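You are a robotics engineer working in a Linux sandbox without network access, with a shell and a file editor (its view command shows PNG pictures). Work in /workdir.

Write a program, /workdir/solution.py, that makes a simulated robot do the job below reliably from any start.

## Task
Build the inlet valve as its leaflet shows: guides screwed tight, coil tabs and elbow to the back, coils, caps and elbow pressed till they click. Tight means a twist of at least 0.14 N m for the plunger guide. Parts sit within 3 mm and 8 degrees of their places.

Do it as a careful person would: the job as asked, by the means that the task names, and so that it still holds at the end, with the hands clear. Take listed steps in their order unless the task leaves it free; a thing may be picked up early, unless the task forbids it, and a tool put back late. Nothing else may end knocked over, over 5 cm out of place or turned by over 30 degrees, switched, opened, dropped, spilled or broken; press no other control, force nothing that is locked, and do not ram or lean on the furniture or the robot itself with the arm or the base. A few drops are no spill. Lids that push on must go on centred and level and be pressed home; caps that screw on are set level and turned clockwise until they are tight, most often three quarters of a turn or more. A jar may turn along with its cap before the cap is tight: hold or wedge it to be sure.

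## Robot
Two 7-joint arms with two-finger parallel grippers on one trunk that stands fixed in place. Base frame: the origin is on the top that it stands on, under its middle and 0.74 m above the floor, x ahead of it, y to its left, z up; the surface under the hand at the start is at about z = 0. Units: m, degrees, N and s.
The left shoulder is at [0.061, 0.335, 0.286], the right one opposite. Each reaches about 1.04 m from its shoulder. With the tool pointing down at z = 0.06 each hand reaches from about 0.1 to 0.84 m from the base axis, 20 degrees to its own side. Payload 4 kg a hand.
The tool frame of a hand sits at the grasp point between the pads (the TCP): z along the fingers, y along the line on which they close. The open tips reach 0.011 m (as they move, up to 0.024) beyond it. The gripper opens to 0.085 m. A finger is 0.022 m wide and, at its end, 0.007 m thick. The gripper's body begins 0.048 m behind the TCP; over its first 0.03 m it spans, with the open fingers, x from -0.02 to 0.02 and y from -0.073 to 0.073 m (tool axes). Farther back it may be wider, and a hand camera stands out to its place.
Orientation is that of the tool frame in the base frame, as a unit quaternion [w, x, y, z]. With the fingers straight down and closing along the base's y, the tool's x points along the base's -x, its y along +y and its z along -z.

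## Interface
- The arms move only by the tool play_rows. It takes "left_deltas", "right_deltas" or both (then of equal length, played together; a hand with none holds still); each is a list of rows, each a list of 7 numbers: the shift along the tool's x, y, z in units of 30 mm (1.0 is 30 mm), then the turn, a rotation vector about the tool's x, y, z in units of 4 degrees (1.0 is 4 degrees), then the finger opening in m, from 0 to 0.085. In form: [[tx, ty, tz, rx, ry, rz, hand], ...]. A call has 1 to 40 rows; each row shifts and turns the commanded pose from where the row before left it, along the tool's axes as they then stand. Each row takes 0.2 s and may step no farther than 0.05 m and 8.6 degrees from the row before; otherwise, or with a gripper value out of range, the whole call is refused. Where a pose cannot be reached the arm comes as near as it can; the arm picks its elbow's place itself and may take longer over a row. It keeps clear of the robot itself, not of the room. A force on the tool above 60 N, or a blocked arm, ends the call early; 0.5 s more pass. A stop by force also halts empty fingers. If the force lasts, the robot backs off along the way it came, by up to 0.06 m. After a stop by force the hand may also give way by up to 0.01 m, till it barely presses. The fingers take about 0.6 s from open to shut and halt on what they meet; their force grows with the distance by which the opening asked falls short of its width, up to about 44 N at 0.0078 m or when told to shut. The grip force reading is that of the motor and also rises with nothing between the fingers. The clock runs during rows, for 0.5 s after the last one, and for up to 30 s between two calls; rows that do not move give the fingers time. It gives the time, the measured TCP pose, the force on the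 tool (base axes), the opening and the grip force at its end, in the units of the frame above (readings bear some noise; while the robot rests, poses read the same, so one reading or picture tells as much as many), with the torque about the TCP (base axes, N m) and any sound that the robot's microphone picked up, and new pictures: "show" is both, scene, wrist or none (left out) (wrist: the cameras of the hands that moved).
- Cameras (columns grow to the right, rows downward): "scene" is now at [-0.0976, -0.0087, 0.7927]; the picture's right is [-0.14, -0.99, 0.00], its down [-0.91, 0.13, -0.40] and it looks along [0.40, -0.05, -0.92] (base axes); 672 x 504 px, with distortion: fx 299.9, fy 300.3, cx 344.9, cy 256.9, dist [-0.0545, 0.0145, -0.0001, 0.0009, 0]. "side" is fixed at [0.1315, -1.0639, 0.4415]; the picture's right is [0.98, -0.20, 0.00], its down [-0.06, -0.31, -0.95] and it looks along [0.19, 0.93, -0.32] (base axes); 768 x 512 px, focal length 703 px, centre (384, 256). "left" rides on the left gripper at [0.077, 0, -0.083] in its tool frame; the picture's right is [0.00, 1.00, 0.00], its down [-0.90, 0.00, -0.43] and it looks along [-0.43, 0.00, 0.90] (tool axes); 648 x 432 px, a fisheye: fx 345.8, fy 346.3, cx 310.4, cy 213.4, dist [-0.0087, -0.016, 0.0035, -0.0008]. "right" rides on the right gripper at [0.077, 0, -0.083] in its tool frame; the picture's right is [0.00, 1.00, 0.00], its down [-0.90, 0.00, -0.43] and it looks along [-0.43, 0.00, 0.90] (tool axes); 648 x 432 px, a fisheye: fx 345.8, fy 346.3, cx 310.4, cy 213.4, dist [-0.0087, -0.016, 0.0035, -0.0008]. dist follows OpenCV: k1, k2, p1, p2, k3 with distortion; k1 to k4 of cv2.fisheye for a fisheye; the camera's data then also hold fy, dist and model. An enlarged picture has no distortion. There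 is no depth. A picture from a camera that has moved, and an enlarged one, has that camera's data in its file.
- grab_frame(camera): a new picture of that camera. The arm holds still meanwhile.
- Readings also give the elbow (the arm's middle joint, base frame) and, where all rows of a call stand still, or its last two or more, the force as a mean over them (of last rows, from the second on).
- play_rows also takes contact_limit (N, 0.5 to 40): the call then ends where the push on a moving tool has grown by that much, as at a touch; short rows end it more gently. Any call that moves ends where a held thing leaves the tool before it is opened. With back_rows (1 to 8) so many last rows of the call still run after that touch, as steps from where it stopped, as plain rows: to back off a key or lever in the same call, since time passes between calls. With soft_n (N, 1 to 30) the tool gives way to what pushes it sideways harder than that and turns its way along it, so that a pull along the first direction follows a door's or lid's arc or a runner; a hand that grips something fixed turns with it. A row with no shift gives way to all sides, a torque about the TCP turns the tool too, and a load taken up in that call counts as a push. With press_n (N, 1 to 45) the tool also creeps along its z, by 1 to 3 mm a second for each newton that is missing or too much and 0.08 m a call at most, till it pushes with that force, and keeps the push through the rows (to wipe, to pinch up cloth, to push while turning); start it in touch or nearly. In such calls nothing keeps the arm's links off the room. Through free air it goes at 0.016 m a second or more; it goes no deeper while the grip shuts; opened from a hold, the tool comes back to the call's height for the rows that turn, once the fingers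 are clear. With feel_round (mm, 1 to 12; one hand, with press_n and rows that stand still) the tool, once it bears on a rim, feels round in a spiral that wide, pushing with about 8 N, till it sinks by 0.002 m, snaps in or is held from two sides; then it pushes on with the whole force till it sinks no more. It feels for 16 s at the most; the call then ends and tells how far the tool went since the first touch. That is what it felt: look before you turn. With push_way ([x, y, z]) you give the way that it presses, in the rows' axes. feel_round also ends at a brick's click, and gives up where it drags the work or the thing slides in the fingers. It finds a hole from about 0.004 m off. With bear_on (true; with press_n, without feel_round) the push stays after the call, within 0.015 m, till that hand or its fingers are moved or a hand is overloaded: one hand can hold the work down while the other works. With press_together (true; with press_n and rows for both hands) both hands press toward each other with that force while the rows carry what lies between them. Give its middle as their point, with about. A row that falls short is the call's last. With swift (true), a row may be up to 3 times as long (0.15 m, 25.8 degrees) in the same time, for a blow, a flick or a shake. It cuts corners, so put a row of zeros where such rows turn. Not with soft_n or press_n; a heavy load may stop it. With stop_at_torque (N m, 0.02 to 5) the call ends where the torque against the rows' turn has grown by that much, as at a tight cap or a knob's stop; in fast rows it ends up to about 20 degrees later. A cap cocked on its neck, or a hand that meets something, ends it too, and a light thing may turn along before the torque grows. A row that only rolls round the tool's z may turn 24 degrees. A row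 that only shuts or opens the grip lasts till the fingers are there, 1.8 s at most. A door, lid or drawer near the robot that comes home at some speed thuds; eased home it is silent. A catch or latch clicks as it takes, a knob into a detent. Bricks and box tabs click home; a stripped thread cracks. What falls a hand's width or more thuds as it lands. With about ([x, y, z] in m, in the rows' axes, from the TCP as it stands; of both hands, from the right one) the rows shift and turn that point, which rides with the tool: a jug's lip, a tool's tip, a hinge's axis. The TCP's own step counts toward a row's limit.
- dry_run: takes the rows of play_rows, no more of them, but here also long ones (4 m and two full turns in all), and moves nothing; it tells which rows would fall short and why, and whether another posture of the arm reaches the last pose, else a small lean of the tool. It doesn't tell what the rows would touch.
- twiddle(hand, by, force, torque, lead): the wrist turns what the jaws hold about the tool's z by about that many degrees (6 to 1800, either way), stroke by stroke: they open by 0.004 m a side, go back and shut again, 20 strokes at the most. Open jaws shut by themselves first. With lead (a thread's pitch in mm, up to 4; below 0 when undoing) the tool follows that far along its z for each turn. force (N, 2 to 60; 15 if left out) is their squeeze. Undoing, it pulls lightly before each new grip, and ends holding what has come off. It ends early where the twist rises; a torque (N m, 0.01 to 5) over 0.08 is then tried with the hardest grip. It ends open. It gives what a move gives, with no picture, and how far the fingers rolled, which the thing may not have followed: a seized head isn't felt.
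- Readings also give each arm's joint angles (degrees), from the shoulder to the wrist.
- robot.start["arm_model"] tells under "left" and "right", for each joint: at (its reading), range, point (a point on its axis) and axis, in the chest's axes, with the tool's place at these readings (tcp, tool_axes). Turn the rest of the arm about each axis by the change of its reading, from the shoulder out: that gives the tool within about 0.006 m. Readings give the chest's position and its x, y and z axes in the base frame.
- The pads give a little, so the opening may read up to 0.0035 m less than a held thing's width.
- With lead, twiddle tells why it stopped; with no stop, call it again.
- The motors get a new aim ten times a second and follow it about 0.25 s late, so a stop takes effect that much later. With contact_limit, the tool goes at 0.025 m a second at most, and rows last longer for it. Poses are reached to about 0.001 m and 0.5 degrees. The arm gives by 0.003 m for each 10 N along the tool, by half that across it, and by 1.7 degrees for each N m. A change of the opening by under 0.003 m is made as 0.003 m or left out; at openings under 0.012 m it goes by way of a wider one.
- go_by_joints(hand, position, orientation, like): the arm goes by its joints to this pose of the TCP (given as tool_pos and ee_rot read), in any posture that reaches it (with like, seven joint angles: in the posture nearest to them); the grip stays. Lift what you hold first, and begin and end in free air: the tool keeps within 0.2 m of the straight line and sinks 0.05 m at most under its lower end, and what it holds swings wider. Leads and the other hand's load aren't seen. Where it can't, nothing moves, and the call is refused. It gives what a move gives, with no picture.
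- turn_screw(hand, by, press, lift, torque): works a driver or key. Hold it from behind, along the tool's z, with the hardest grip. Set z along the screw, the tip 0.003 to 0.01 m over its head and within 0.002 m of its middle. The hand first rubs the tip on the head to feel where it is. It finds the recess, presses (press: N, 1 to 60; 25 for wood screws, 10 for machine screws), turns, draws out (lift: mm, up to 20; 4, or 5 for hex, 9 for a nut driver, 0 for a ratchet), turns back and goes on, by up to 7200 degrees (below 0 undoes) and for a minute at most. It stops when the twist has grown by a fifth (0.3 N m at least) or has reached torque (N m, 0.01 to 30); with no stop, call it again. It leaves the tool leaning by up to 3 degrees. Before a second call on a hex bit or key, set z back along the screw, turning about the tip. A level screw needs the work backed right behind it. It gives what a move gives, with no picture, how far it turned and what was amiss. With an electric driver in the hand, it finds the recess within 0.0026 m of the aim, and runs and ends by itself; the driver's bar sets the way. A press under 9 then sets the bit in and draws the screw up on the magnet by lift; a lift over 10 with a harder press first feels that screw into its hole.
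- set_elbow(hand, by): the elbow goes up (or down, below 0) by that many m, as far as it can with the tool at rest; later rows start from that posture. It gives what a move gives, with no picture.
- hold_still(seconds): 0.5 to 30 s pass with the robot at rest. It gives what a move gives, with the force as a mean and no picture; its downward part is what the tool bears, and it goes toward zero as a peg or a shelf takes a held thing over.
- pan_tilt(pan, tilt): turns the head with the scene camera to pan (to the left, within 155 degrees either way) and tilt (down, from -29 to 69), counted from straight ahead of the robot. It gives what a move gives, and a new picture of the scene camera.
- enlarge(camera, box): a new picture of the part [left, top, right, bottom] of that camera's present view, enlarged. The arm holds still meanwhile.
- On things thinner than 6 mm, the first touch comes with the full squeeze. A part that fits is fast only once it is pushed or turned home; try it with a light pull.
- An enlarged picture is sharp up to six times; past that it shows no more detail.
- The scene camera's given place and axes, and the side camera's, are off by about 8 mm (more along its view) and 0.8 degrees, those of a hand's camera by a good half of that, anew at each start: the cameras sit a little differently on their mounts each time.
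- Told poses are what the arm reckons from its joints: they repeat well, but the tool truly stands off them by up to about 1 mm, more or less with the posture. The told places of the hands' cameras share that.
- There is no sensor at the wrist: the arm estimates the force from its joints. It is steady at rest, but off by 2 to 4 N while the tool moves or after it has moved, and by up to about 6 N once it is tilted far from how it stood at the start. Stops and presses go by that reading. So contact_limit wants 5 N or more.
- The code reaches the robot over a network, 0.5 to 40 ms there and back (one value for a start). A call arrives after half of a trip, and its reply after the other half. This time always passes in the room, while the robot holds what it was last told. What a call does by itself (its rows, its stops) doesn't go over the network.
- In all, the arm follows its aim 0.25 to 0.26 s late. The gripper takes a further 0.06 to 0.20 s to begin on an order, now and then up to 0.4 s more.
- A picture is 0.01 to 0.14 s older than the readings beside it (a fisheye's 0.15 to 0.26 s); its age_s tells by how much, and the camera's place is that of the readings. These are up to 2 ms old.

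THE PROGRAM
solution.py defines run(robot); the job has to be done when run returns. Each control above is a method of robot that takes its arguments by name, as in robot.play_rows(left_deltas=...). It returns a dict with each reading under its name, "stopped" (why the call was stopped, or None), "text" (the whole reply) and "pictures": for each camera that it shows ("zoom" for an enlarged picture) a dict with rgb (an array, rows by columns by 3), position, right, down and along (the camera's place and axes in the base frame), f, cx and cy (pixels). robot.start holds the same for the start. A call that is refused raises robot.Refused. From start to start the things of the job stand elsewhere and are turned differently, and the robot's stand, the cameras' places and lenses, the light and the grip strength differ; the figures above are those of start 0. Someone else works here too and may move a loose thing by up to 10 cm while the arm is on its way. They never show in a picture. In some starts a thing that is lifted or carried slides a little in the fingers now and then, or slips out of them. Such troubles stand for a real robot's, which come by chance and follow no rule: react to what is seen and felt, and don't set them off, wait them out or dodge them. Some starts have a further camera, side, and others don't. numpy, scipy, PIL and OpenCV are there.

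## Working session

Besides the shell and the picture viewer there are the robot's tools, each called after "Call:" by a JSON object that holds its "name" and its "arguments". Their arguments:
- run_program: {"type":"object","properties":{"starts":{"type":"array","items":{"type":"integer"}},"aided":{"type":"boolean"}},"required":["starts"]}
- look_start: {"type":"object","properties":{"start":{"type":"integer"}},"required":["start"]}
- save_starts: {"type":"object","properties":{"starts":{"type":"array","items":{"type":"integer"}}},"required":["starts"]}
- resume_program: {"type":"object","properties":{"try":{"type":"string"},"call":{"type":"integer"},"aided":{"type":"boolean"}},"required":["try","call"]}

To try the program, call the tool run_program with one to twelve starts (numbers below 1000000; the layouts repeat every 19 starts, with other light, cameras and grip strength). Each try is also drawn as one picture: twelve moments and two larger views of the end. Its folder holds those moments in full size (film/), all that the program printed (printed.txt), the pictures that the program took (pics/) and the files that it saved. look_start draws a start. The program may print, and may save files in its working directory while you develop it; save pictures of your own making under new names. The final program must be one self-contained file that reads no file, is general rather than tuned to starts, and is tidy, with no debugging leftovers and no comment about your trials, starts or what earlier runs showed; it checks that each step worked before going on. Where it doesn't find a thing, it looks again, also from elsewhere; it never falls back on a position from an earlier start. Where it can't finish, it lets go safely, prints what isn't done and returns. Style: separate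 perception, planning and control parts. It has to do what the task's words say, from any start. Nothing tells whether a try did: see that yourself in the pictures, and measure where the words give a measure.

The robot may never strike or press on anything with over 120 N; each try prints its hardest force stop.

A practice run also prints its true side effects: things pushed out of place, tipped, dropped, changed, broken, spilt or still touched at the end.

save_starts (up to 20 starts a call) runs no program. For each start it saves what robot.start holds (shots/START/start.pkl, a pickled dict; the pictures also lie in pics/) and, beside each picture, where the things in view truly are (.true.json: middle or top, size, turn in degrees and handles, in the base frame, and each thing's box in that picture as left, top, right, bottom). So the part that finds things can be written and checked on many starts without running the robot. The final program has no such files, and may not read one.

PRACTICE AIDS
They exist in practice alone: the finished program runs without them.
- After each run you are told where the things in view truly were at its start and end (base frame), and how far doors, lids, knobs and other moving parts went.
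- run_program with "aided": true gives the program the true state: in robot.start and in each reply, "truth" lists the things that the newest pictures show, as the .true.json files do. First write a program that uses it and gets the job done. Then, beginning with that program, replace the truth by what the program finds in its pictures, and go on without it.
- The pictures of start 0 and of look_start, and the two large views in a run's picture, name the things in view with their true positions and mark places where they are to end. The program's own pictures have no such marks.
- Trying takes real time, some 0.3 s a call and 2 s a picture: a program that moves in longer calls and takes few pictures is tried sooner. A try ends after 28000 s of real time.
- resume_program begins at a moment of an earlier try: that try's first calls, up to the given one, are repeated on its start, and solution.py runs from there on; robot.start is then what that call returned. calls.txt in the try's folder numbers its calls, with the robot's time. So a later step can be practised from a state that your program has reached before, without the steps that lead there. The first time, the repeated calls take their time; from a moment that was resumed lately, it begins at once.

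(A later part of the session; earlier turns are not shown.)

```bash
cd /workdir && cat src/0_head* src/a_geometry* src/b_catalogue*
```

```text
import contextlib
import copy
import dataclasses
import functools
import itertools

import cv2
import numpy as np
from scipy.optimize import least_squares
from scipy.spatial.transform import Rotation


# ======================================================================================
# Geometry: rigid frames (4 x 4 matrices, metres) and the solids that models are made of
# ======================================================================================

MM = 0.001
UP = np.array([0.0, 0.0, 1.0])


def unit(v):
    v = np.asarray(v, float)
    return v / np.maximum(np.linalg.norm(v, axis=-1, keepdims=True), 1e-12)


def frame(rotation=None, position=(0.0, 0.0, 0.0)):
    result = np.eye(4)
    if rotation is not None:
        result[:3, :3] = rotation
    result[:3, 3] = position
    return result


def shift(x=0.0, y=0.0, z=0.0):
    return frame(None, (x, y, z))


def turn(axis, degrees):
    """A turn about 'x', 'y', 'z' or a vector."""
    axis = np.eye(3)["xyz".index(axis)] if isinstance(axis, str) else unit(axis)
    return frame(Rotation.from_rotvec(axis * np.radians(degrees)).as_matrix())


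def turns(axis, degrees):
    """A stack of frames, turned about 'x', 'y' or 'z' by each of the angles."""
    angles = np.radians(np.asarray(degrees, float))
    first, second = ("xyz".index(axis) + 1) % 3, ("xyz".index(axis) + 2) % 3
    result = np.tile(np.eye(4), angles.shape + (1, 1))
    result[..., first, first] = result[..., second, second] = np.cos(angles)
    result[..., second, first], result[..., first, second] = np.sin(angles), -np.sin(angles)
    return result


def shifts(vectors):
    """A stack of frames, shifted by each of the vectors."""
    result = np.tile(np.eye(4), np.shape(vectors)[:-1] + (1, 1))
    result[..., :3, 3] = vectors
    return result


def raised(poses, height):
    return shift(z=height) @ poses


def turn_onto(a, b):
    """The shortest turn that takes direction a to direction b."""
    axis = np.cross(a, b)
    if np.linalg.norm(axis) < 1e-9:
        axis = np.cross(a, (0.3, 0.5, 0.8))
    return turn(axis, angle_between(a, b))


def angle_between(a, b):
    return np.degrees(np.arccos(np.clip(np.sum(unit(a) * unit(b), axis=-1), -1.0, 1.0)))


def wrapped(degrees):
    return (degrees + 180.0) % 360.0 - 180.0


def heading(pose):
    """The direction of a frame's x axis as seen from above, in degrees."""
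    return np.degrees(np.arctan2(pose[..., 1, 0], pose[..., 0, 0]))


def uphill(pose):
    """The direction about a frame's own z axis that points most nearly up, in degrees."""
    return np.degrees(np.arctan2(pose[2, 1], pose[2, 0]))


def inverse(pose):
    return np.linalg.inv(pose)


def carry(pose, points):
    """Points taken through one frame, or through each of a stack of frames."""
    moved = points @ np.swapaxes(pose[..., :3, :3], -1, -2)
    return moved + (pose[:3, 3] if pose.ndim == 2 else pose[..., None, :3, 3])


def small_move(vector):
    """The frame for three shifts and a rotation vector."""
    return frame(Rotation.from_rotvec(vector[3:]).as_matrix(), vector[:3])


def move_between(a, b):
    """The shifts and the rotation vector that lead from frame a to frame b, in a's axes."""
    step = inverse(a) @ b
    return np.concatenate([step[:3, 3], Rotation.from_matrix(step[:3, :3]).as_rotvec()])


def apart(a, b):
    """The distance and the angle in degrees between two frames."""
    move = move_between(a, b)
    return np.linalg.norm(move[:3]), np.degrees(np.linalg.norm(move[3:]))


def between(a, b, share):
    """The frame that lies a share of the straight way from a to b."""
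    return a @ small_move(move_between(a, b) * share)


def ramp(value, zero, one):
    """Runs from 0 to 1 as the value goes from the one mark to the other."""
    return np.clip((value - zero) / (one - zero), 0.0, 1.0)


def spaced(low, high, step):
    """The middles of equal cells, none longer than step, between two values."""
    count = max(1, int(np.ceil(abs(high - low) / step)))
    return low + (np.arange(count) + 0.5) * (high - low) / count


class Turned:
    """A solid of revolution about the z axis.

    The outline is a closed loop of (radius, height) in mm that runs outward along the bottom
    and up the outside. A word among the corners names the paint of the stretches that follow.
    """

    CELL = 0.1 * MM

    def __init__(self, *outline):
        corners, self.paints, paint = [], [], "plain"
        for item in outline:
            if isinstance(item, str):
                paint = item
            else:
                corners.append(item)
                self.paints.append(paint)
        self.corners = np.array(corners, float) * MM
        self.floor = self.corners[:, 1].min() - 2 * MM
        loop = np.vstack([self.corners, self.corners * (-1, 1)]) - (0.0, self.floor)
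        middle = int((loop[:, 0].max() + 2 * MM) / self.CELL)
        mask = np.zeros((int((loop[:, 1].max() + 2 * MM) / self.CELL), 2 * middle + 1), np.uint8)
        for half in np.split(loop, 2):
            cv2.fillPoly(mask, [np.rint(half / self.CELL + (middle, 0)).astype(np.int32)], 1)
        field = cv2.distanceTransform(1 - mask, cv2.DIST_L2, 5) - cv2.distanceTransform(mask, cv2.DIST_L2, 5)
        self.field = field[:, middle:] * self.CELL

    def stretches(self):
        for i, paint in enumerate(self.paints):
            a, b = self.corners[i], self.corners[(i + 1) % len(self.paints)]
            if max(a[0], b[0]) > 0:
                yield a, b, unit((b[1] - a[1], a[0] - b[0])), paint

    def distance(self, points):
        row = (points[..., 2] - self.floor) / self.CELL
        column = np.hypot(points[..., 0], points[..., 1]) / self.CELL
        rows, columns = self.field.shape
        near_row, near_column = np.clip(row, 0, rows - 1), np.minimum(column, columns - 1)
        beyond = np.hypot(row - near_row, column - near_column) * self.CELL
        return self.field[(near_row + 0.5).astype(int), (near_column + 0.5).astype(int)] + beyond

    def lines(self, eye, step):
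        """Points, with directions, on the creases and on the outline as seen from the eye."""
        points, directions = [], []
        for radius, height in self.corners[self.corners[:, 0] > 0]:
            around = spaced(0, 2 * np.pi, step / radius)
            c, s = np.cos(around), np.sin(around)
            points.append(np.stack([radius * c, radius * s, np.full_like(c, height)], 1))
            directions.append(np.stack([-s, c, 0 * c], 1))
        for a, b, normal, _ in self.stretches():
            reach = normal[0] * np.hypot(eye[0], eye[1])
            offset = normal[0] * a[0] + normal[1] * (a[1] - eye[2])
            if normal[0] < 0.1 or abs(offset) >= reach:
                continue
            along = a + spaced(0, 1, step / np.linalg.norm(b - a))[:, None] * (b - a)
            for side in (-1, 1):
                around = np.arctan2(eye[1], eye[0]) + side * np.arccos(offset / reach)
                lift = np.array([[np.cos(around), np.sin(around), 0], [0, 0, 1]])
                points.append(along @ lift)
                directions.append(np.tile(unit((b - a) @ lift), (len(along), 1)))
        return np.vstack(points), np.vstack(directions)

    def lattice(self, step):
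        """Points round each of its corners."""
        around = spaced(0, 2 * np.pi, min(step / self.corners[:, 0].max(), 0.4))
        return np.array([(radius * np.cos(a), radius * np.sin(a), z) for radius, z in self.corners for a in around])

    def skin(self, step):
        """Patches of the surface: (points, normals scaled by their area, paint)."""
        for a, b, normal, paint in self.stretches():
            length = np.linalg.norm(b - a)
            shares = spaced(0, 1, step / length)
            for radius, height in a + shares[:, None] * (b - a):
                around = spaced(0, 2 * np.pi, step / radius) + height / step
                c, s, one = np.cos(around), np.sin(around), np.ones(len(around))
                area = length / len(shares) * 2 * np.pi * radius / len(around)
                points = np.stack([radius * c, radius * s, height * one], 1)
                normals = np.stack([normal[0] * c, normal[0] * s, normal[1] * one], 1)
                yield points, area * normals, paint


class Block:
    """A box between two corners (mm), with its edges rounded by a radius."""

    def __init__(self, low, high, paint="plain", rounding=0.0):
        low, high = np.array(low, float) * MM, np.array(high, float) * MM
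        self.middle, self.half = (low + high) / 2, np.abs(high - low) / 2
        self.paint, self.rounding = paint, rounding * MM

    def distance(self, points):
        out = np.abs(points - self.middle) - self.half + self.rounding
        return np.linalg.norm(np.maximum(out, 0), axis=-1) + np.minimum(out.max(-1), 0) - self.rounding

    def lines(self, eye, step):
        points, directions = [np.zeros((0, 3))], [np.zeros((0, 3))]
        core = self.half - self.rounding
        for axis, first, second in itertools.product(range(3), (-1, 1), (-1, 1)):
            direction, corner = np.eye(3)[axis], np.roll((0, first, second), axis)
            anchor = self.middle + corner * core
            bulge = unit(np.cross(direction, eye - anchor))
            bulge *= 1 if bulge @ corner > 0 else -1
            if np.any(bulge * corner < 0):
                if self.rounding > 1 * MM:
                    continue
                bulge = unit(corner)
            along = spaced(-core[axis], core[axis], step)
            points.append(anchor + self.rounding * bulge + along[:, None] * direction)
            directions.append(np.tile(direction, (len(along), 1)))
        return np.vstack(points), np.vstack(directions)

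    def lattice(self, step):
        """Points all over the surface, with its edges and corners among them."""
        ranges = [np.linspace(-1, 1, int(np.ceil(2 * h / step)) + 1) for h in self.half]
        points = np.array(list(itertools.product(*ranges)))
        points = points[np.abs(points).max(1) == 1] * self.half
        core = np.clip(points, self.rounding - self.half, self.half - self.rounding)
        return self.middle + core + self.rounding * unit(points - core)

    def skin(self, step):
        for axis, side in itertools.product(range(3), (-1, 1)):
            ranges = [spaced(-h, h, step) for h in self.half]
            ranges[axis] = [side * self.half[axis]]
            points = np.array(list(itertools.product(*ranges))) + self.middle
            area = 4 * np.prod(self.half) / self.half[axis] / len(points)
            yield points, np.tile(side * area * np.eye(3)[axis], (len(points), 1)), self.paint


class Placed:
    """A solid moved to another place."""

    def __init__(self, solid, place):
        self.solid, self.place, self.from_owner = solid, place, inverse(place)

    def distance(self, points):
        return self.solid.distance(carry(self.from_owner, points))

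    def lines(self, eye, step):
        points, directions = self.solid.lines(carry(self.from_owner, eye), step)
        return carry(self.place, points), directions @ self.place[:3, :3].T

    def lattice(self, step):
        return carry(self.place, self.solid.lattice(step))

    def skin(self, step):
        for points, normals, paint in self.solid.skin(step):
            yield carry(self.place, points), normals @ self.place[:3, :3].T, paint


class Cloud:
    """Points in small clusters, each with a ball round it."""

    def __init__(self, points):
        groups = [points]
        while len(groups[0]) > 32:
            groups = [half for group in groups
                      for half in np.array_split(group[np.argsort(group[:, np.ptp(group, axis=0).argmax()])], 2)]
        self.points = np.array([np.resize(group, groups[0].shape) for group in groups])
        self.middles = (self.points.min(1) + self.points.max(1)) / 2
        self.radii = np.linalg.norm(self.points - self.middles[:, None], axis=-1).max(1)

    def lowest(self, poses):
        return (poses[..., 2, :3] @ self.points.reshape(-1, 3).T).min(-1) + poses[..., 2, 3]

    def clearance(self, poses, obstacles, enough=15 * MM):
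        """For each pose of the cloud, its least distance from any (model, pose), up to what is enough."""
        gaps = np.full(len(poses), enough)
        for model, pose in obstacles:
            local = inverse(pose) @ poses
            middles = carry(local, self.middles)
            which, cluster = np.nonzero(np.linalg.norm(middles - model.bounds[0], axis=-1) - self.radii
                                        < model.bounds[1] + enough)
            for solid in model.solids if len(which) else ():
                near = solid.distance(middles[which, cluster]) - self.radii[cluster] < gaps[which] + 2 * MM
                points = carry(local[which[near]], self.points[cluster[near]])
                np.minimum.at(gaps, which[near], solid.distance(points).min(1))
        return gaps


class Model:
    """A rigid thing made of solids."""

    def __init__(self, solids, step=1.5 * MM, floor=None):
        self.solids, self.step = [*solids, floor] if floor else solids, step
        self.floor = floor      # one more solid, on which other things may lie

    def lattices(self):
        return [solid.lattice(max(self.step, 20 * MM)) for solid in self.solids if solid is not self.floor]

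    def bounds(self):
        """The middle and the radius of a ball round the whole of it."""
        points = self.skin(2 * self.step)[0]
        middle = (points.min(0) + points.max(0)) / 2
        return middle, np.linalg.norm(points - middle, axis=1).max() + self.step

    def distance(self, points):
        return np.min([solid.distance(points) for solid in self.solids], axis=0)

    def lowest(self, pose):
        return carry(pose, np.vstack(self.lattices))[:, 2].min()

    def hides(self, points, eye):
        """Whether this thing stands between each point and the eye (both in its own frame)."""
        middle, radius = self.bounds
        rays = unit(eye - points)
        nearest = np.sum((middle - points) * rays, axis=1)
        depth = np.sqrt(np.maximum(radius ** 2 - np.sum((middle - points) ** 2, axis=1) + nearest ** 2, 0))
        travelled = np.maximum(nearest - depth, 0.6 * MM)
        end = np.minimum(nearest + depth, np.linalg.norm(eye - points, axis=1))
        hidden = np.zeros(len(points), bool)
        going = np.flatnonzero(travelled < end)
        for _ in range(40):
            if not len(going):
                break
            gap = self.distance(points[going] + travelled[going, None] * rays[going])
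            hidden[going] = gap < -0.2 * MM
            travelled[going] += np.maximum(gap, 0.7 * MM)
            going = going[~hidden[going] & (travelled[going] < end[going])]
        return hidden

    def lines(self, eye):
        """The points of its edges that can be seen from the eye, with their directions."""
        found = [solid.lines(eye, self.step) for solid in self.solids]
        points, directions = (np.vstack(column) for column in zip(*found))
        seen = ~self.hides(points, eye)
        return points[seen], directions[seen]

    @functools.lru_cache(maxsize=None)
    def skin(self, step):
        """Points, area-scaled normals and paints of the outer surface."""
        patches = [patch for solid in self.solids for patch in solid.skin(step)]
        points, normals = (np.vstack([patch[i] for patch in patches]) for i in (0, 1))
        paints = np.concatenate([[patch[2]] * len(patch[0]) for patch in patches])
        outside = self.distance(points + 0.4 * MM * unit(normals)) > 0.1 * MM
        return points[outside], normals[outside], paints[outside]


# ======================================================================================
# Catalogue: the shapes of the parts, the valve, the board and the hand (sizes in mm)
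# ======================================================================================

@dataclasses.dataclass(eq=False)
class Hold:
    """Where the pads may pinch a part: between them lie the contact points, in its own frame."""

    width: float
    contacts: np.ndarray
    closing: tuple = None       # the line on which they close; None for any across the z axis


def along_axis(width, low, high):
    return Hold(width * MM, np.outer(spaced(low, high, 1.0), UP) * MM)


def across_faces(width, middle, radius, closing):
    ring = [(radius * np.cos(a), radius * np.sin(a), 0) for a in spaced(0, 2 * np.pi, 0.5)]
    return Hold(width * MM, (carry(turn_onto(UP, closing), np.array(ring)) + middle) * MM, closing)


@dataclasses.dataclass(eq=False)
class Kind:
    """A sort of thing. Its own z axis points up when it sits in the valve."""

    name: str
    model: Model
    colour: str                 # the paint that gives it away in a picture
    rests: tuple = ((0, 0),)    # how it may lie, handiest first: (tilt about y, after a spin about z)
    holds: tuple = ()
    round: bool = True          # whether a spin about z leaves it as it was
    height: float = 0.0
    delicate: bool = False
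    reversible: bool = False    # whether its two ends are alike
    righting: float = 0.0       # the tilt from which it falls back upright by itself
    press_opening: float = 0.0  # the opening at which both finger tips bear on its top
    side_width: float = 0.0     # how wide it is along y, if it has to face a certain way
    unsteady: float = 0.0       # what it costs to stand it up on the board

    @property
    def flip(self):
        return shift(z=self.height) @ turn("y", 180)


def coil_kind(colour):
    pins = [Block((23, y - 0.4, 16.4), (32, y + 0.4, 22.6)) for y in (-4.5, 4.5)]
    body = Turned("steel", (8.3, 0), (16, 0), (16, 2), colour, (15.7, 2.01), "steel", (15.7, 30), (16, 30.01),
                  (16, 32), "shade", (6.9, 32), "steel", (6.9, 1.4))
    model = Model([body, Block((12, -8.8, 12), (23.3, 8.8, 27.1), colour, 0.7), *pins])
    rests = [(0, 0), *itertools.product((90, 45, 135), (-65, 65)), (45, 0), (45, 180), (90, 180), (180, 0)]
    return Kind(f"{colour} coil", model, colour, tuple(rests), (along_axis(32, 0, 32),), False, 32 * MM,
                press_opening=18 * MM, side_width=32 * MM)


def cap_kind(colour):
    model = Model([Turned(colour, (13.7, 0), (16.25, 0), (16.25, 32), (15.4, 33), (0, 33), (0, 31), (13.7, 31))])
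    rests = ((0, 0), (90, 0), (25, 0), (155, 0), (180, 0))
    return Kind(f"{colour} cap", model, colour, rests, (along_axis(32.5, 0, 32),), height=33 * MM)


def elbow_kind():
    barbs = [corner for z in (14.95, 20.7, 26.45) for corner in ((5.4, z), (6.3, z + 0.01))]
    model = Model([Block((-9, -9, 12), (9, 9, 34), "yellow", 2.7),
                   Turned("yellow", (0, 0), (4.7, 0), (6, 1.3), (6, 13), (0, 13)),
                   Placed(Turned("yellow", (0, 8), (5.4, 8), *barbs, (5.4, 32.2), (0, 32.2)),
                          shift(z=25 * MM) @ turn("y", 90))])
    holds = (across_faces(41.2, (11.6, 0, 25), 4, (1, 0, 0)), across_faces(18, (0, 0, 27), 4, (0, 1, 0)),
             across_faces(34, (0, 0, 17), 3.5, (0, 0, 1)))
    rests = ((90, 90), (90, -90), (90, 180), (180, 0), (35, 0))
    return Kind("elbow", model, "yellow", rests, holds, False, 34 * MM, side_width=18 * MM)


ELBOW = elbow_kind()
DIAPHRAGM = Kind(
    "diaphragm",
    Model([Turned("black", (0, 0), (10.05, 0), (10.85, 0.8), (10.85, 3), "white", (6.9, 3), (6.9, 15), (5.3, 15),
                  "shade", (4.2, 13.9), (4.2, 7), (0, 7))], MM),
    "black", ((0, 0), (108, 0), (25, 0), (47, 0), (75, 0), (180, 0)), (along_axis(13.8, 4, 15),),
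    height=15 * MM, delicate=True, righting=35)
PLUNGER = Kind(
    "plunger", Model([Turned("steel", (0, 0), (3, 0), (4, 1), (4, 29), (3, 30), (0, 30))], MM),
    "steel", ((0, 0), (90, 0)), (along_axis(8, 1, 29),), height=30 * MM, reversible=True, unsteady=4)
GUIDE = Kind(
    "guide",
    Model([Turned("black", (15.1, 0), (17.4, 0), (17.4, 18.7), (16.8, 18.71), (16.8, 21.2), "steel", (6.55, 21.2),
                  (6.55, 56.2), (4.75, 58), "black", (0, 58), (0, 19), (15.1, 19))]),
    "black", ((0, 0), (106, 0), (25, 0), (85, 0), (126, 0)),
    (along_axis(13.1, 23, 56), along_axis(35.4, 0, 19)), height=58 * MM)
SCREEN = Kind(
    "screen",
    Model([Turned("green", (0, 0), (7.8, 0), (9, 1.2), (9, 6), (12.3, 6), (12.3, 8.6), "steel", (7.5, 8.6),
                  (7.4, 18), (5.1, 20), (0, 20))], MM),
    "green", ((0, 0), (60, 0), (30, 0), (118, 0), (180, 0)), (along_axis(15, 9.5, 18),),
    height=20 * MM, delicate=True, righting=20)
COILS = {colour: coil_kind(colour) for colour in ("red", "blue")}
CAPS = {colour: cap_kind(colour) for colour in ("red", "blue")}
HOLDERS = [Kind("holder", Model([Turned("brown", (inner, 0), (outer, 0), (outer, height), (inner, height))], MM),
                "brown") for inner, outer, height in ((6.8, 10.8, 14), (4.7, 8.7, 8))]

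LOOSE_KINDS = [ELBOW, *COILS.values(), *CAPS.values(), SCREEN, *HOLDERS, GUIDE, DIAPHRAGM, PLUNGER]

# The valve's frame: on the board under its middle, x to the back, y to the hot side.
SIDES = {"red": 34, "blue": -34}
SEAT_X, INLET_X, OUTLET_X = 16, -32, 48
PLATE_HALF, PLATE_TOP = np.array([65, 71]) * MM, 14 * MM
THREAD_PITCH = 1.5 * MM
TIGHT = 0.14                    # N m


def valve_kind():
    def at(x, y, *outline):
        return Placed(Turned(*outline), shift(x * MM, y * MM))

    def socket(foot, top, outer, inner, floor, chamfer):
        return ("white", (0, foot), (outer, foot), (outer, top), (inner + chamfer, top), "shade",
                (inner, top - chamfer), (inner, floor), (0, floor))

    solids = [Block((-3, -54, 14), (35, 54, 33), "white", 2.5), Block((33, -11, 14), (60, 11, 23), "white", 1.5),
              at(OUTLET_X, 0, *socket(22, 37, 10.55, 6.15, 23, 1.2))]
    for colour, y in SIDES.items():
        solids += [at(SEAT_X, y, *socket(32, 46, 14.1, 11.4, 40.4, 1)),
                   at(INLET_X, y, *socket(23, 41, 13.25, 9.25, 27, 1)),
                   at(INLET_X, y, colour, (0, 14), (16.45, 14), (16.45, 24), (0, 24)),
                   at(SEAT_X, np.sign(y) * 62, (0, 14), (3.8, 14), (3.8, 15.2), (3, 16), (0, 16)),
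                   Block((-18, y - 7.8, 14), (-1, y + 7.8, 23.8), "white", 1.5),
                   Block((-62.3, y - 15, 14), (-51.5, y + 15, 14.3), colour)]
    return Kind("valve", Model(solids, 2 * MM, Block((-65, -71, 0), (65, 71, 14))), "red", round=False)


VALVE = valve_kind()

# The board's frame: on the table under its middle. The leaflet stands behind it.
BOARD_TOP, RAIL_WIDTH = 11 * MM, 12 * MM
BOARD_HALF = np.array([160, 370]) * MM
BOARD = Model([Block((-160, 358, 0), (160, 370, 33)), Block((-160, -370, 0), (160, -358, 33))], 4 * MM,
              Block((-160, -370, 0), (160, 370, 11)))
ROOM = Model([Block((168, -900, 0), (600, 900, 120)), Block((215, -900, 0), (600, 900, 280)),
              Block((370, -900, 0), (600, 900, 900)), Block((-500, 690, 0), (600, 900, 900))], 0.1,
             Block((-500, -900, -200), (600, 900, 0)))

# What each arm has to keep off, in the base frame: the head's pole, both arms' feet, the other arm at rest.
OUTWARD = {"left": 1, "right": -1}
FEET = Model([Block((-50, -50, -20), (85, 50, 60), rounding=10), Block((-50, -40, 0), (40, 40, 900), rounding=30),
              *(Block((12, y - 48, -50), (108, y + 48, 340), rounding=47) for y in (-330, 330))], 0.05)
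ROBOT = {side: Model([*FEET.solids, Block((5, -sign * 275, 200), (120, -sign * 395, 780), rounding=55),
                      Block((240, -sign * 360, 445), (460, -sign * 580, 900), rounding=70)], 0.05)
         for side, sign in OUTWARD.items()}


@dataclasses.dataclass(eq=False)
class Step:
    """One part of the leaflet: where the part ends in the valve, and how it gets there."""

    kind: Kind
    where: str
    home: np.ndarray
    clear: float                # how far above its home it is free of all that it goes over or into
    entry: float                # how far above its home the close fit begins
    proud: float                # how far above its home it may stay when it is only set in
    lean: float                 # how far the hand may lean from upright to set it in
    fastening: str              # None, "click" or "screw"

    def __str__(self):
        return f"{self.kind.name} ({self.where})"


def leaflet():
    def step(kind, where, place, heights, lean, fastening=None):
        return Step(kind, where, shifts(np.array(place) * MM), *np.array(heights) * MM, lean, fastening)

    def pair(kinds, where, x, z, *rest):
        return [step(kinds[colour] if isinstance(kinds, dict) else kinds, f"{colour} {where}", (x, y, z), *rest)
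                for colour, y in SIDES.items()]

    return [step(ELBOW, "outlet", (OUTLET_X, 0, 25), (12, 12, 7), 65, "click"),
            *pair(DIAPHRAGM, "seat", SEAT_X, 40.4, (6, 6, 1.5), 85),
            *pair(PLUNGER, "seat", SEAT_X, 47.4, (8, 8, 1.5), 70),
            *pair(GUIDE, "seat", SEAT_X, 37.8, (40, 21, 6.5), 0, "screw"),
            *pair(COILS, "seat", SEAT_X, 59.2, (37, 37, 6), 0, "click"),
            *pair(SCREEN, "inlet", INLET_X, 34.3, (7, 7, 1.5), 85),
            *pair(CAPS, "inlet", INLET_X, 24.2, (30, 19, 7), 0, "click")]


LEAFLET = leaflet()


def covered(step, fitted):
    """Whether the part of a later step sits over that of this one."""
    return any(other.where == step.where for other in LEAFLET[LEAFLET.index(step) + 1:] if other in fitted)


@functools.lru_cache(maxsize=None)
def valve_with(steps):
    """The valve with the parts of these steps at home in it."""
    bare = [solid for solid in VALVE.model.solids if solid is not VALVE.model.floor]
    parts = [Placed(solid, step.home) for step in steps for solid in step.kind.model.solids]
    return dataclasses.replace(VALVE, model=Model(bare + parts, VALVE.model.step, VALVE.model.floor))


# The hand, in its tool frame.
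PAD_HALF_WIDTH = 11 * MM
FULL_OPENING = 85 * MM
ARM_GIVE = 0.3 * MM             # for each newton along the tool
TOOL_DOWN = frame(np.diag([-1.0, 1.0, -1.0]))
CAMERA_ON_TOOL = frame(np.array([[0, -0.9026, -0.4305], [1, 0, 0], [0, -0.4305, 0.9026]]), (0.077, 0, -0.083))


def tip_reach(opening):
    """How far the finger tips lie beyond the tool's point."""
    return np.interp(opening / MM, (0, 14, 24, 36, 45, 56, 85), (23.6, 24, 23.6, 22.5, 21.5, 19.5, 11)) * MM


@functools.lru_cache(maxsize=None)
def hand_shape(opening_mm):
    """The fingers as a model, and points all over the hand and the wrist."""
    gap, tip = opening_mm / 2, tip_reach(opening_mm * MM) / MM
    fingers = [(Block((-x, side * inner, low), (x, side * outer, high)), step) for side in (-1, 1)
               for x, inner, outer, low, high, step in (
                   (11, gap, gap + 7, tip - 6, tip, 3), (11, gap, gap + 13, tip - 38, tip - 6, 5),
                   (19, max(gap - 8, 1), gap + 28, tip - 58, tip - 38, 8))]
    reach = max(gap + 28, 64)
    body = [(Block((-20, -reach, -85), (20, reach, tip - 58)), 13), (Block((-55, -18, -118), (-20, 18, -82)), 15),
            (Block((62, -15, -115), (98, 15, -81)), 12), (Block((35, -47, -163), (80, 47, -140)), 24),
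            (Block((-38, -38, -220), (38, 38, -85)), 26), (Block((-48, -48, -355), (48, 48, -220)), 34)]
    points = np.vstack([block.lattice(step * MM) for block, step in fingers + body])
    return Model([block for block, _ in fingers]), points
```

```bash
cd /workdir && cat src/c_views* src/d_bench* src/d_finding*
```

```text
# ======================================================================================
# Perception: pictures, and fitting models to the edges in them
# ======================================================================================

def camera_frame(picture):
    axes = np.array([picture["right"], picture["down"], picture["along"]], float).T
    return frame(Rotation.from_matrix(axes).as_matrix(), picture["position"])


@dataclasses.dataclass(eq=False)
class Raster:
    rgb: np.ndarray

    @functools.lru_cache(maxsize=6)
    def slopes(self, blur):
        """Its colour gradients (x then y) with the shadows lifted, and their noise."""
        tones = cv2.GaussianBlur(np.log(self.rgb.astype(np.float32) + 25), (0, 0), blur)
        slopes = [cv2.Sobel(tones, -1, *order, scale=blur / 8) for order in ((1, 0), (0, 1))]
        return slopes, float(np.percentile(np.linalg.norm(slopes[0][::4, ::4], axis=-1), 30))


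class View:
    """An undistorted picture with the pose of its camera (x right, y down, z along the view)."""

    def __init__(self, picture, tool=None, mounting=None):
        self.rgb = np.asarray(picture["rgb"])
        self.slopes = Raster(self.rgb).slopes
        self.size = np.array(self.rgb.shape[1::-1])
        self.focal = float(picture["f"])
        self.centre = np.array([picture["cx"], picture["cy"]]) - 0.5
        self.told = camera_frame(picture)
        self.tool = tool
        self.pose = self.told if mounting is None else self.mounted(mounting)
        self.blinds = []        # (model, pose) of the things that may stand in the way
        self.grey = None        # the board's tone in this light
        self.distance = None    # to what it is aimed at

    @property
    def eye(self):
        return self.pose[:3, 3]

    def mounted(self, mounting):
        """The pose of the view if its hand camera sits by so much off its nominal place."""
        camera = self.tool @ CAMERA_ON_TOOL
        return camera @ mounting @ inverse(camera) @ self.told

    def behind(self, *blinds):
        """The same view, with more things that may stand in the way."""
        view = copy.copy(self)
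        view.blinds = [*self.blinds, *blinds]
        return view

    def moved(self, move):
        view = copy.copy(self)
        view.pose, view.blinds = move @ self.pose, [(model, move @ pose) for model, pose in self.blinds]
        return view

    def pixels(self, in_camera):
        return self.focal * in_camera[..., :2] / np.maximum(in_camera[..., 2:], 1e-3) + self.centre

    def project(self, points):
        return self.pixels(carry(inverse(self.pose), np.asarray(points)))

    def rays(self, pixels):
        flat = (np.asarray(pixels, float) - self.centre) / self.focal
        return unit(np.concatenate([flat, np.ones_like(flat[..., :1])], -1) @ self.pose[:3, :3].T)

    def at_height(self, pixels, height):
        rays = self.rays(pixels)
        return self.eye + rays * (height - self.eye[2]) / np.minimum(rays[..., 2:], -1e-3)

    def within(self, pixels, margin=0):
        return np.all((pixels >= margin) & (pixels <= self.size - 1 - margin), axis=-1)

    def unblocked(self, points):
        """Whether each point lies in the picture with no known thing before it."""
        clear = self.within(self.project(points), 3)
        for model, pose in self.blinds:
            local = inverse(pose)
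            clear[clear] = ~model.hides(carry(local, points[clear]), carry(local, self.eye))
        return clear

    def edges_across(self, pixels, normals, reach):
        """Offsets (px) and strengths (0 to 1) of the edges that cross each search line."""
        step = max(1.0, reach / 8)
        (slope_x, slope_y), noise = self.slopes(2 ** (round(2 * np.log2(step)) / 2) * 1.1)
        count = int(np.ceil(reach / step)) + 1
        offsets = np.arange(-count, count + 1) * step
        spots = (pixels[:, None] + offsets[:, None] * normals[:, None]).astype(np.float32)
        gx, gy = (cv2.remap(g, spots, None, cv2.INTER_LINEAR) for g in (slope_x, slope_y))
        nx, ny = normals[:, None, :1], normals[:, None, 1:]
        across, along = np.linalg.norm(gx * nx + gy * ny, axis=-1), np.linalg.norm(gy * nx - gx * ny, axis=-1)
        before, here, after = across[:, :-2], across[:, 1:-1], across[:, 2:]
        peak = (here > before) & (here >= after)
        fine = 0.5 * (before - after) / np.minimum(before - 2 * here + after, -1e-9)
        power = np.maximum(here - 1.5 * along[:, 1:-1], 0) ** 2 * peak
        return offsets[1:-1] + step * fine * peak, power / (power + (0.012 + 3 * noise) ** 2)


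class Sighting:
    """The visible edge points of a model at some pose, and the picture's edges near them."""

    def __init__(self, view, model, in_camera, reach):
        points, directions = model.lines(inverse(in_camera)[:3, 3])
        seen = view.unblocked(carry(view.pose @ in_camera, points))
        self.view, self.points, self.share_seen = view, points[seen], seen.mean() if len(seen) else 0.0
        spots = carry(in_camera, self.points)
        self.pixels = view.pixels(spots)
        run = view.pixels(carry(in_camera, self.points + 1e-4 * directions[seen])) - self.pixels
        self.scale = view.focal / max(np.median(spots[:, 2]) if len(spots) else 1.0, 0.02)
        self.normals = unit(run[:, ::-1] * (1, -1))
        self.lengths = np.minimum(np.linalg.norm(run, axis=1) / (1e-4 * self.scale), 1.0)
        self.offsets = self.strengths = np.zeros((0, 1))
        if len(spots):
            self.offsets, self.strengths = view.edges_across(self.pixels, self.normals, max(reach * self.scale, 3))

    def moved(self, in_camera):
        """How far (px) each edge point goes across its edge when the model takes another pose."""
        return np.sum((self.view.pixels(carry(in_camera, self.points)) - self.pixels) * self.normals, axis=1)

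    def match(self, moved, spread):
        """For each edge point: the way (px) to the picture's edges, and how sure that is."""
        gaps = self.offsets - moved[:, None]
        weights = self.strengths * np.exp(-0.5 * (gaps / max(spread * self.scale, 0.8)) ** 2)
        total = weights.sum(1)
        return (weights * gaps).sum(1) / (total + 1e-9), self.lengths * np.minimum(total, 1.0)

    def support(self, moved):
        """The share of the edges that the picture bears out, with all directions counting alike."""
        angles = np.arctan2(self.normals[:, 1], self.normals[:, 0])
        bins = np.cos(angles - np.arange(8)[:, None] * np.pi / 8) ** 8
        return np.mean(bins @ self.match(moved, 0.25 * MM)[1] / np.maximum(bins @ self.lengths, 3.0))


def fit_edges(subjects, poses_for, loose, reaches, start=None):
    """Finds the unknowns that lay models' edges on their pictures' edges.

    subjects is a list of (view, model); poses_for(unknowns) gives each model's pose in its
    camera; loose tells how far each unknown may be expected to stray from zero; reaches are
    the ever shorter distances over which edges are sought. Returns the unknowns and, for each
    subject, the share of its edges that the picture bears out.
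    """
    loose = np.asarray(loose, float)
    unknowns = np.zeros(len(loose)) if start is None else np.array(start, float)
    for reach in reaches:
        poses = poses_for(unknowns)
        sightings = [Sighting(view, model, pose, reach) for (view, model), pose in zip(subjects, poses)]
        nudged = [poses_for(unknowns + 1e-5 * axis) for axis in np.eye(len(loose))]
        slopes = [np.stack([s.moved(other[i]) for other in nudged], 1) / 1e-5 for i, s in enumerate(sightings)]
        change = np.zeros(len(loose))
        for spread in reach * np.array([0.6, 0.6, 0.5, 0.4, 0.3, 0.3]):
            normal, pull = np.diag(loose ** -2.0), -(unknowns + change) / loose ** 2
            for sighting, slope in zip(sightings, slopes):
                gaps, weights = sighting.match(slope @ change, spread)
                weights = weights / max(3 * spread * sighting.scale, 2.0) ** 2
                normal = normal + slope.T @ (slope * weights[:, None])
                pull = pull + slope.T @ (weights * gaps)
            change += 1.3 * np.linalg.solve(normal, pull)
        unknowns = unknowns + change
    return unknowns, np.array([sighting.support(slope @ change) for sighting, slope in zip(sightings, slopes)])


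class Setback(Exception):
    """Something did not go as planned, so things have to be looked at anew."""


@dataclasses.dataclass(eq=False)
class Thing:
    kind: Kind
    pose: np.ndarray
    support: float = 0.0        # the share of its edges that the pictures bore out
    score: float = 0.0          # all that spoke for it, as an area
    share: float = 0.0          # that as a share of all that could have

    @property
    def merit(self):
        return self.score * self.support

    @property
    def credible(self):
        return self.support > 0.25 and self.share > 0.15

    @property
    def borne_out(self):
        """For a thing that was fitted to several views at once."""
        return self.support > 0.27 and self.share > (0.2 if self.support < 0.45 else 0.05)

    @property
    def sure(self):
        return self.support > 0.5 and self.share > 0.33

    def clashes(self, other):
        """Whether the two would take up the same room."""
        if np.linalg.norm(self.middle - other.middle) > self.radius + other.radius:
            return False
        small, large = sorted((self, other), key=lambda thing: thing.radius)
        points = carry(inverse(large.pose) @ small.pose, small.kind.model.skin(2 * MM)[0])
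        return (np.mean(large.kind.model.distance(points) < -0.5 * MM) > 0.08
                or np.linalg.norm(self.middle - other.middle) < small.radius / 2)

    @property
    def body(self):
        return self.kind.model, self.pose

    @property
    def middle(self):
        return carry(self.pose, self.kind.model.bounds[0])

    @property
    def radius(self):
        return self.kind.model.bounds[1]

    @property
    def tilt(self):
        return angle_between(self.pose[:3, 2], UP)


@dataclasses.dataclass(eq=False)
class Bench:
    """What is known of the board, the valve and the loose things round it."""

    board: np.ndarray
    valve: Thing = None
    loose: list = dataclasses.field(default_factory=list)

    @property
    def things(self):
        return self.loose + [self.valve] * (self.valve is not None)

    def without(self, *things):
        return Bench(self.board, self.valve, [thing for thing in self.loose if thing not in things])

    def ground(self, points):
        """The height of the table, the board or the valve's plate under each point, edges aside."""
        height = np.zeros(points.shape[:-1])
        levels = [(self.board, BOARD_HALF, BOARD_TOP)]
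        if self.valve:
            levels.append((self.valve.pose, PLATE_HALF, PLATE_TOP))
        for pose, half, top in levels:
            over = np.all(np.abs(carry(inverse(pose), points)[..., :2]) <= half - 2.5 * MM, axis=-1)
            height[over] = pose[2, 3] + top
        return height

    def gap_under(self, kind, pose):
        points = carry(pose, np.vstack([kind.model.skin(2 * MM)[0], *kind.model.lattices]))
        return np.min(points[:, 2] - self.ground(points))

    def obstacles(self, side):
        return [(BOARD, self.board), (ROOM, self.board), (ROBOT[side], np.eye(4)),
                *(thing.body for thing in self.things)]

    def blinds(self, target, size):
        """The things that are near enough to hide a target, other than the target itself."""
        return [thing.body for thing in self.things
                if size / 4 < np.linalg.norm(thing.middle - target) < size + thing.radius + 50 * MM]


def find_board(views, cell):
    """The rough pose of the board, a grey rectangle with wood round it, or None."""
    xs, ys = np.arange(-0.1, 0.8, cell), np.arange(-0.8, 0.8, cell)
    floor = np.stack(np.broadcast_arrays(xs[:, None], ys, BOARD_TOP), -1)
    total, count = np.zeros((2, len(xs), len(ys)), np.float32)
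    for view in views:
        tones = np.log(view.rgb.astype(np.float32) + 10)
        pixels = view.project(floor).astype(np.float32)
        seen = view.within(pixels)
        total += seen * cv2.remap(cv2.GaussianBlur(tones[..., 0] - tones[..., 2], (0, 0), 1.5), pixels, None,
                                  cv2.INTER_LINEAR)
        count += seen
    warmth = total / np.maximum(count, 1)
    wood = np.where(count > 0, ramp(warmth, *np.percentile(warmth[count > 0], (35, 75))), 0.3).astype(np.float32)
    grey_half = BOARD_HALF[::-1] - (RAIL_WIDTH, 0)
    inner, outer = (2 * np.rint((grey_half + rim) / cell).astype(int) + 1 for rim in (0, 40 * MM))
    best, best_score = None, 0.2
    for yaw in range(-12, 13):
        grid = carry(turn("z", yaw), floor)
        turned = cv2.remap(wood, np.float32((grid[..., 1::-1] - (ys[0], xs[0])) / cell), None, cv2.INTER_LINEAR)
        inside, whole = (cv2.boxFilter(turned, -1, tuple(size), normalize=False) for size in (inner, outer))
        score = (whole - inside) / (outer.prod() - inner.prod()) - 2 * inside / inner.prod()
        where = np.unravel_index(score.argmax(), score.shape)
        if score[where] > best_score:
            best, best_score = shift(*grid[where][:2]) @ turn("z", yaw), score[where]
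    return best


def slid(pose, unknowns):
    """A pose moved along its own x and y and turned about its own z."""
    return pose @ small_move(np.array([unknowns[0], unknowns[1], 0, 0, 0, unknowns[2]]))


def refine_board(board, views):
    cameras = [inverse(view.pose) for view in views]
    unknowns, _ = fit_edges([(view, BOARD) for view in views], lambda u: cameras @ slid(board, u),
                            (5 * MM, 5 * MM, 0.05), np.array([8, 5, 3, 1.5]) * MM)
    return slid(board, unknowns)


# How far a fit may shift (x, y, z) and turn (about x, y, z) a thing.
SLIDING = (4 * MM, 4 * MM, 0.05 * MM, 1e-3, 1e-3, 0.3)
TUMBLING = (4 * MM, 4 * MM, 2 * MM, 0.2, 0.2, 0.2)
ASTRAY = (10 * MM, 10 * MM, 10 * MM, 0.03, 0.03, 0.1)
LEVEL = (4 * MM, 4 * MM, 1 * MM, 1e-3, 1e-3, 0.05)
PINCHED = (2 * MM, 0.8 * MM, 0.2 * MM, 0.006, 0.03, 0.01)
SEATED = (0.3 * MM, 0.3 * MM, 2 * MM, 0.05, 0.05, 0.1)


def fit_thing(thing, views, reaches, loose, axes=None):
    """A thing fitted to the edges in the views; it shifts along and turns about these axes, else the base's."""
    pivot = frame(None if axes is None else axes[:3, :3], thing.middle)
    cameras, own = [inverse(view.pose) @ pivot for view in views], inverse(pivot) @ thing.pose
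    unknowns, support = fit_edges([(view, thing.kind.model) for view in views],
                                  lambda u: cameras @ small_move(u) @ own, loose, np.array(reaches) * MM)
    return Thing(thing.kind, pivot @ small_move(unknowns) @ own, support.min())


def find_valve(view, kind, near, reach):
    """The valve as one view shows it within reach of a place, though its camera is not calibrated; or None."""
    clues, (points, normals, paints) = Clues(view), kind.model.skin(7 * MM)
    chosen = (normals[:, 2] > 0) & np.isin(paints, list(PAINTS))
    layers = np.array([list(PAINTS).index(paint) for paint in paints[chosen]]) * clues.maps[0].size
    worth = normals[chosen, 2] * np.where(paints[chosen] == "white", 0.2, 1.0)
    offsets = spaced(-reach, reach, 5 * MM)
    poses = shifts([(near[0] + x, near[1] + y, BOARD_TOP) for x in offsets for y in offsets])
    poses = np.vstack([poses @ turn("z", yaw) for yaw in range(-24, 25, 6)])
    shown = np.maximum(clues.maps, 0)
    scores = np.concatenate([shown.take(layers + clues.places(view.project(carry(some, points[chosen]))),
                                        mode="clip") @ worth for some in np.array_split(poses, 60)])
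    for _ in range(4):
        best = poses[scores.argmax()]
        found = fit_thing(Thing(kind, best), [view], (9, 6, 4, 4, 2.5, 1.5), ASTRAY)
        if found.support > 0.4 and found.tilt < 5:
            return found
        scores[np.linalg.norm(poses[:, :3, 3] - best[:3, 3], axis=1) < 8 * MM] = -np.inf
    return None


def on_board(valve):
    return dataclasses.replace(valve, pose=shift(*valve.pose[:2, 3], BOARD_TOP) @ turn("z", heading(valve.pose)))


def calibrate(views, valve):
    """How a hand camera sits on its mount, from several views of the valve; and the valve. None if they disagree."""
    seen = [find_valve(view, VALVE, valve.pose[:3, 3], 45 * MM) for view in views]
    if not all(seen):
        return None
    marks, loose = VALVE.model.floor.lattice(1.0), np.array([10 * MM, 10 * MM, 0.05, 4 * MM, 4 * MM, 8 * MM, *[0.01] * 3])

    def poses_for(u):
        return [inverse(view.mounted(small_move(u[3:]))) @ slid(valve.pose, u) for view in views]

    def errors(u):
        return np.concatenate([(view.pixels(carry(pose, marks)) - view.project(carry(found.pose, marks))).ravel() / 6
                               for view, pose, found in zip(views, poses_for(u), seen)] + [u / loose])

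    start = least_squares(errors, np.zeros(len(loose)), x_scale=loose).x
    unknowns, support = fit_edges([(view, VALVE.model) for view in views], poses_for, loose,
                                  np.array([4, 2.5, 1.5, 1.5, 1, 1]) * MM, start)
    if support.min() < 0.35:
        return None
    return small_move(unknowns[3:]), Thing(VALVE, slid(valve.pose, unknowns), support.min())
```

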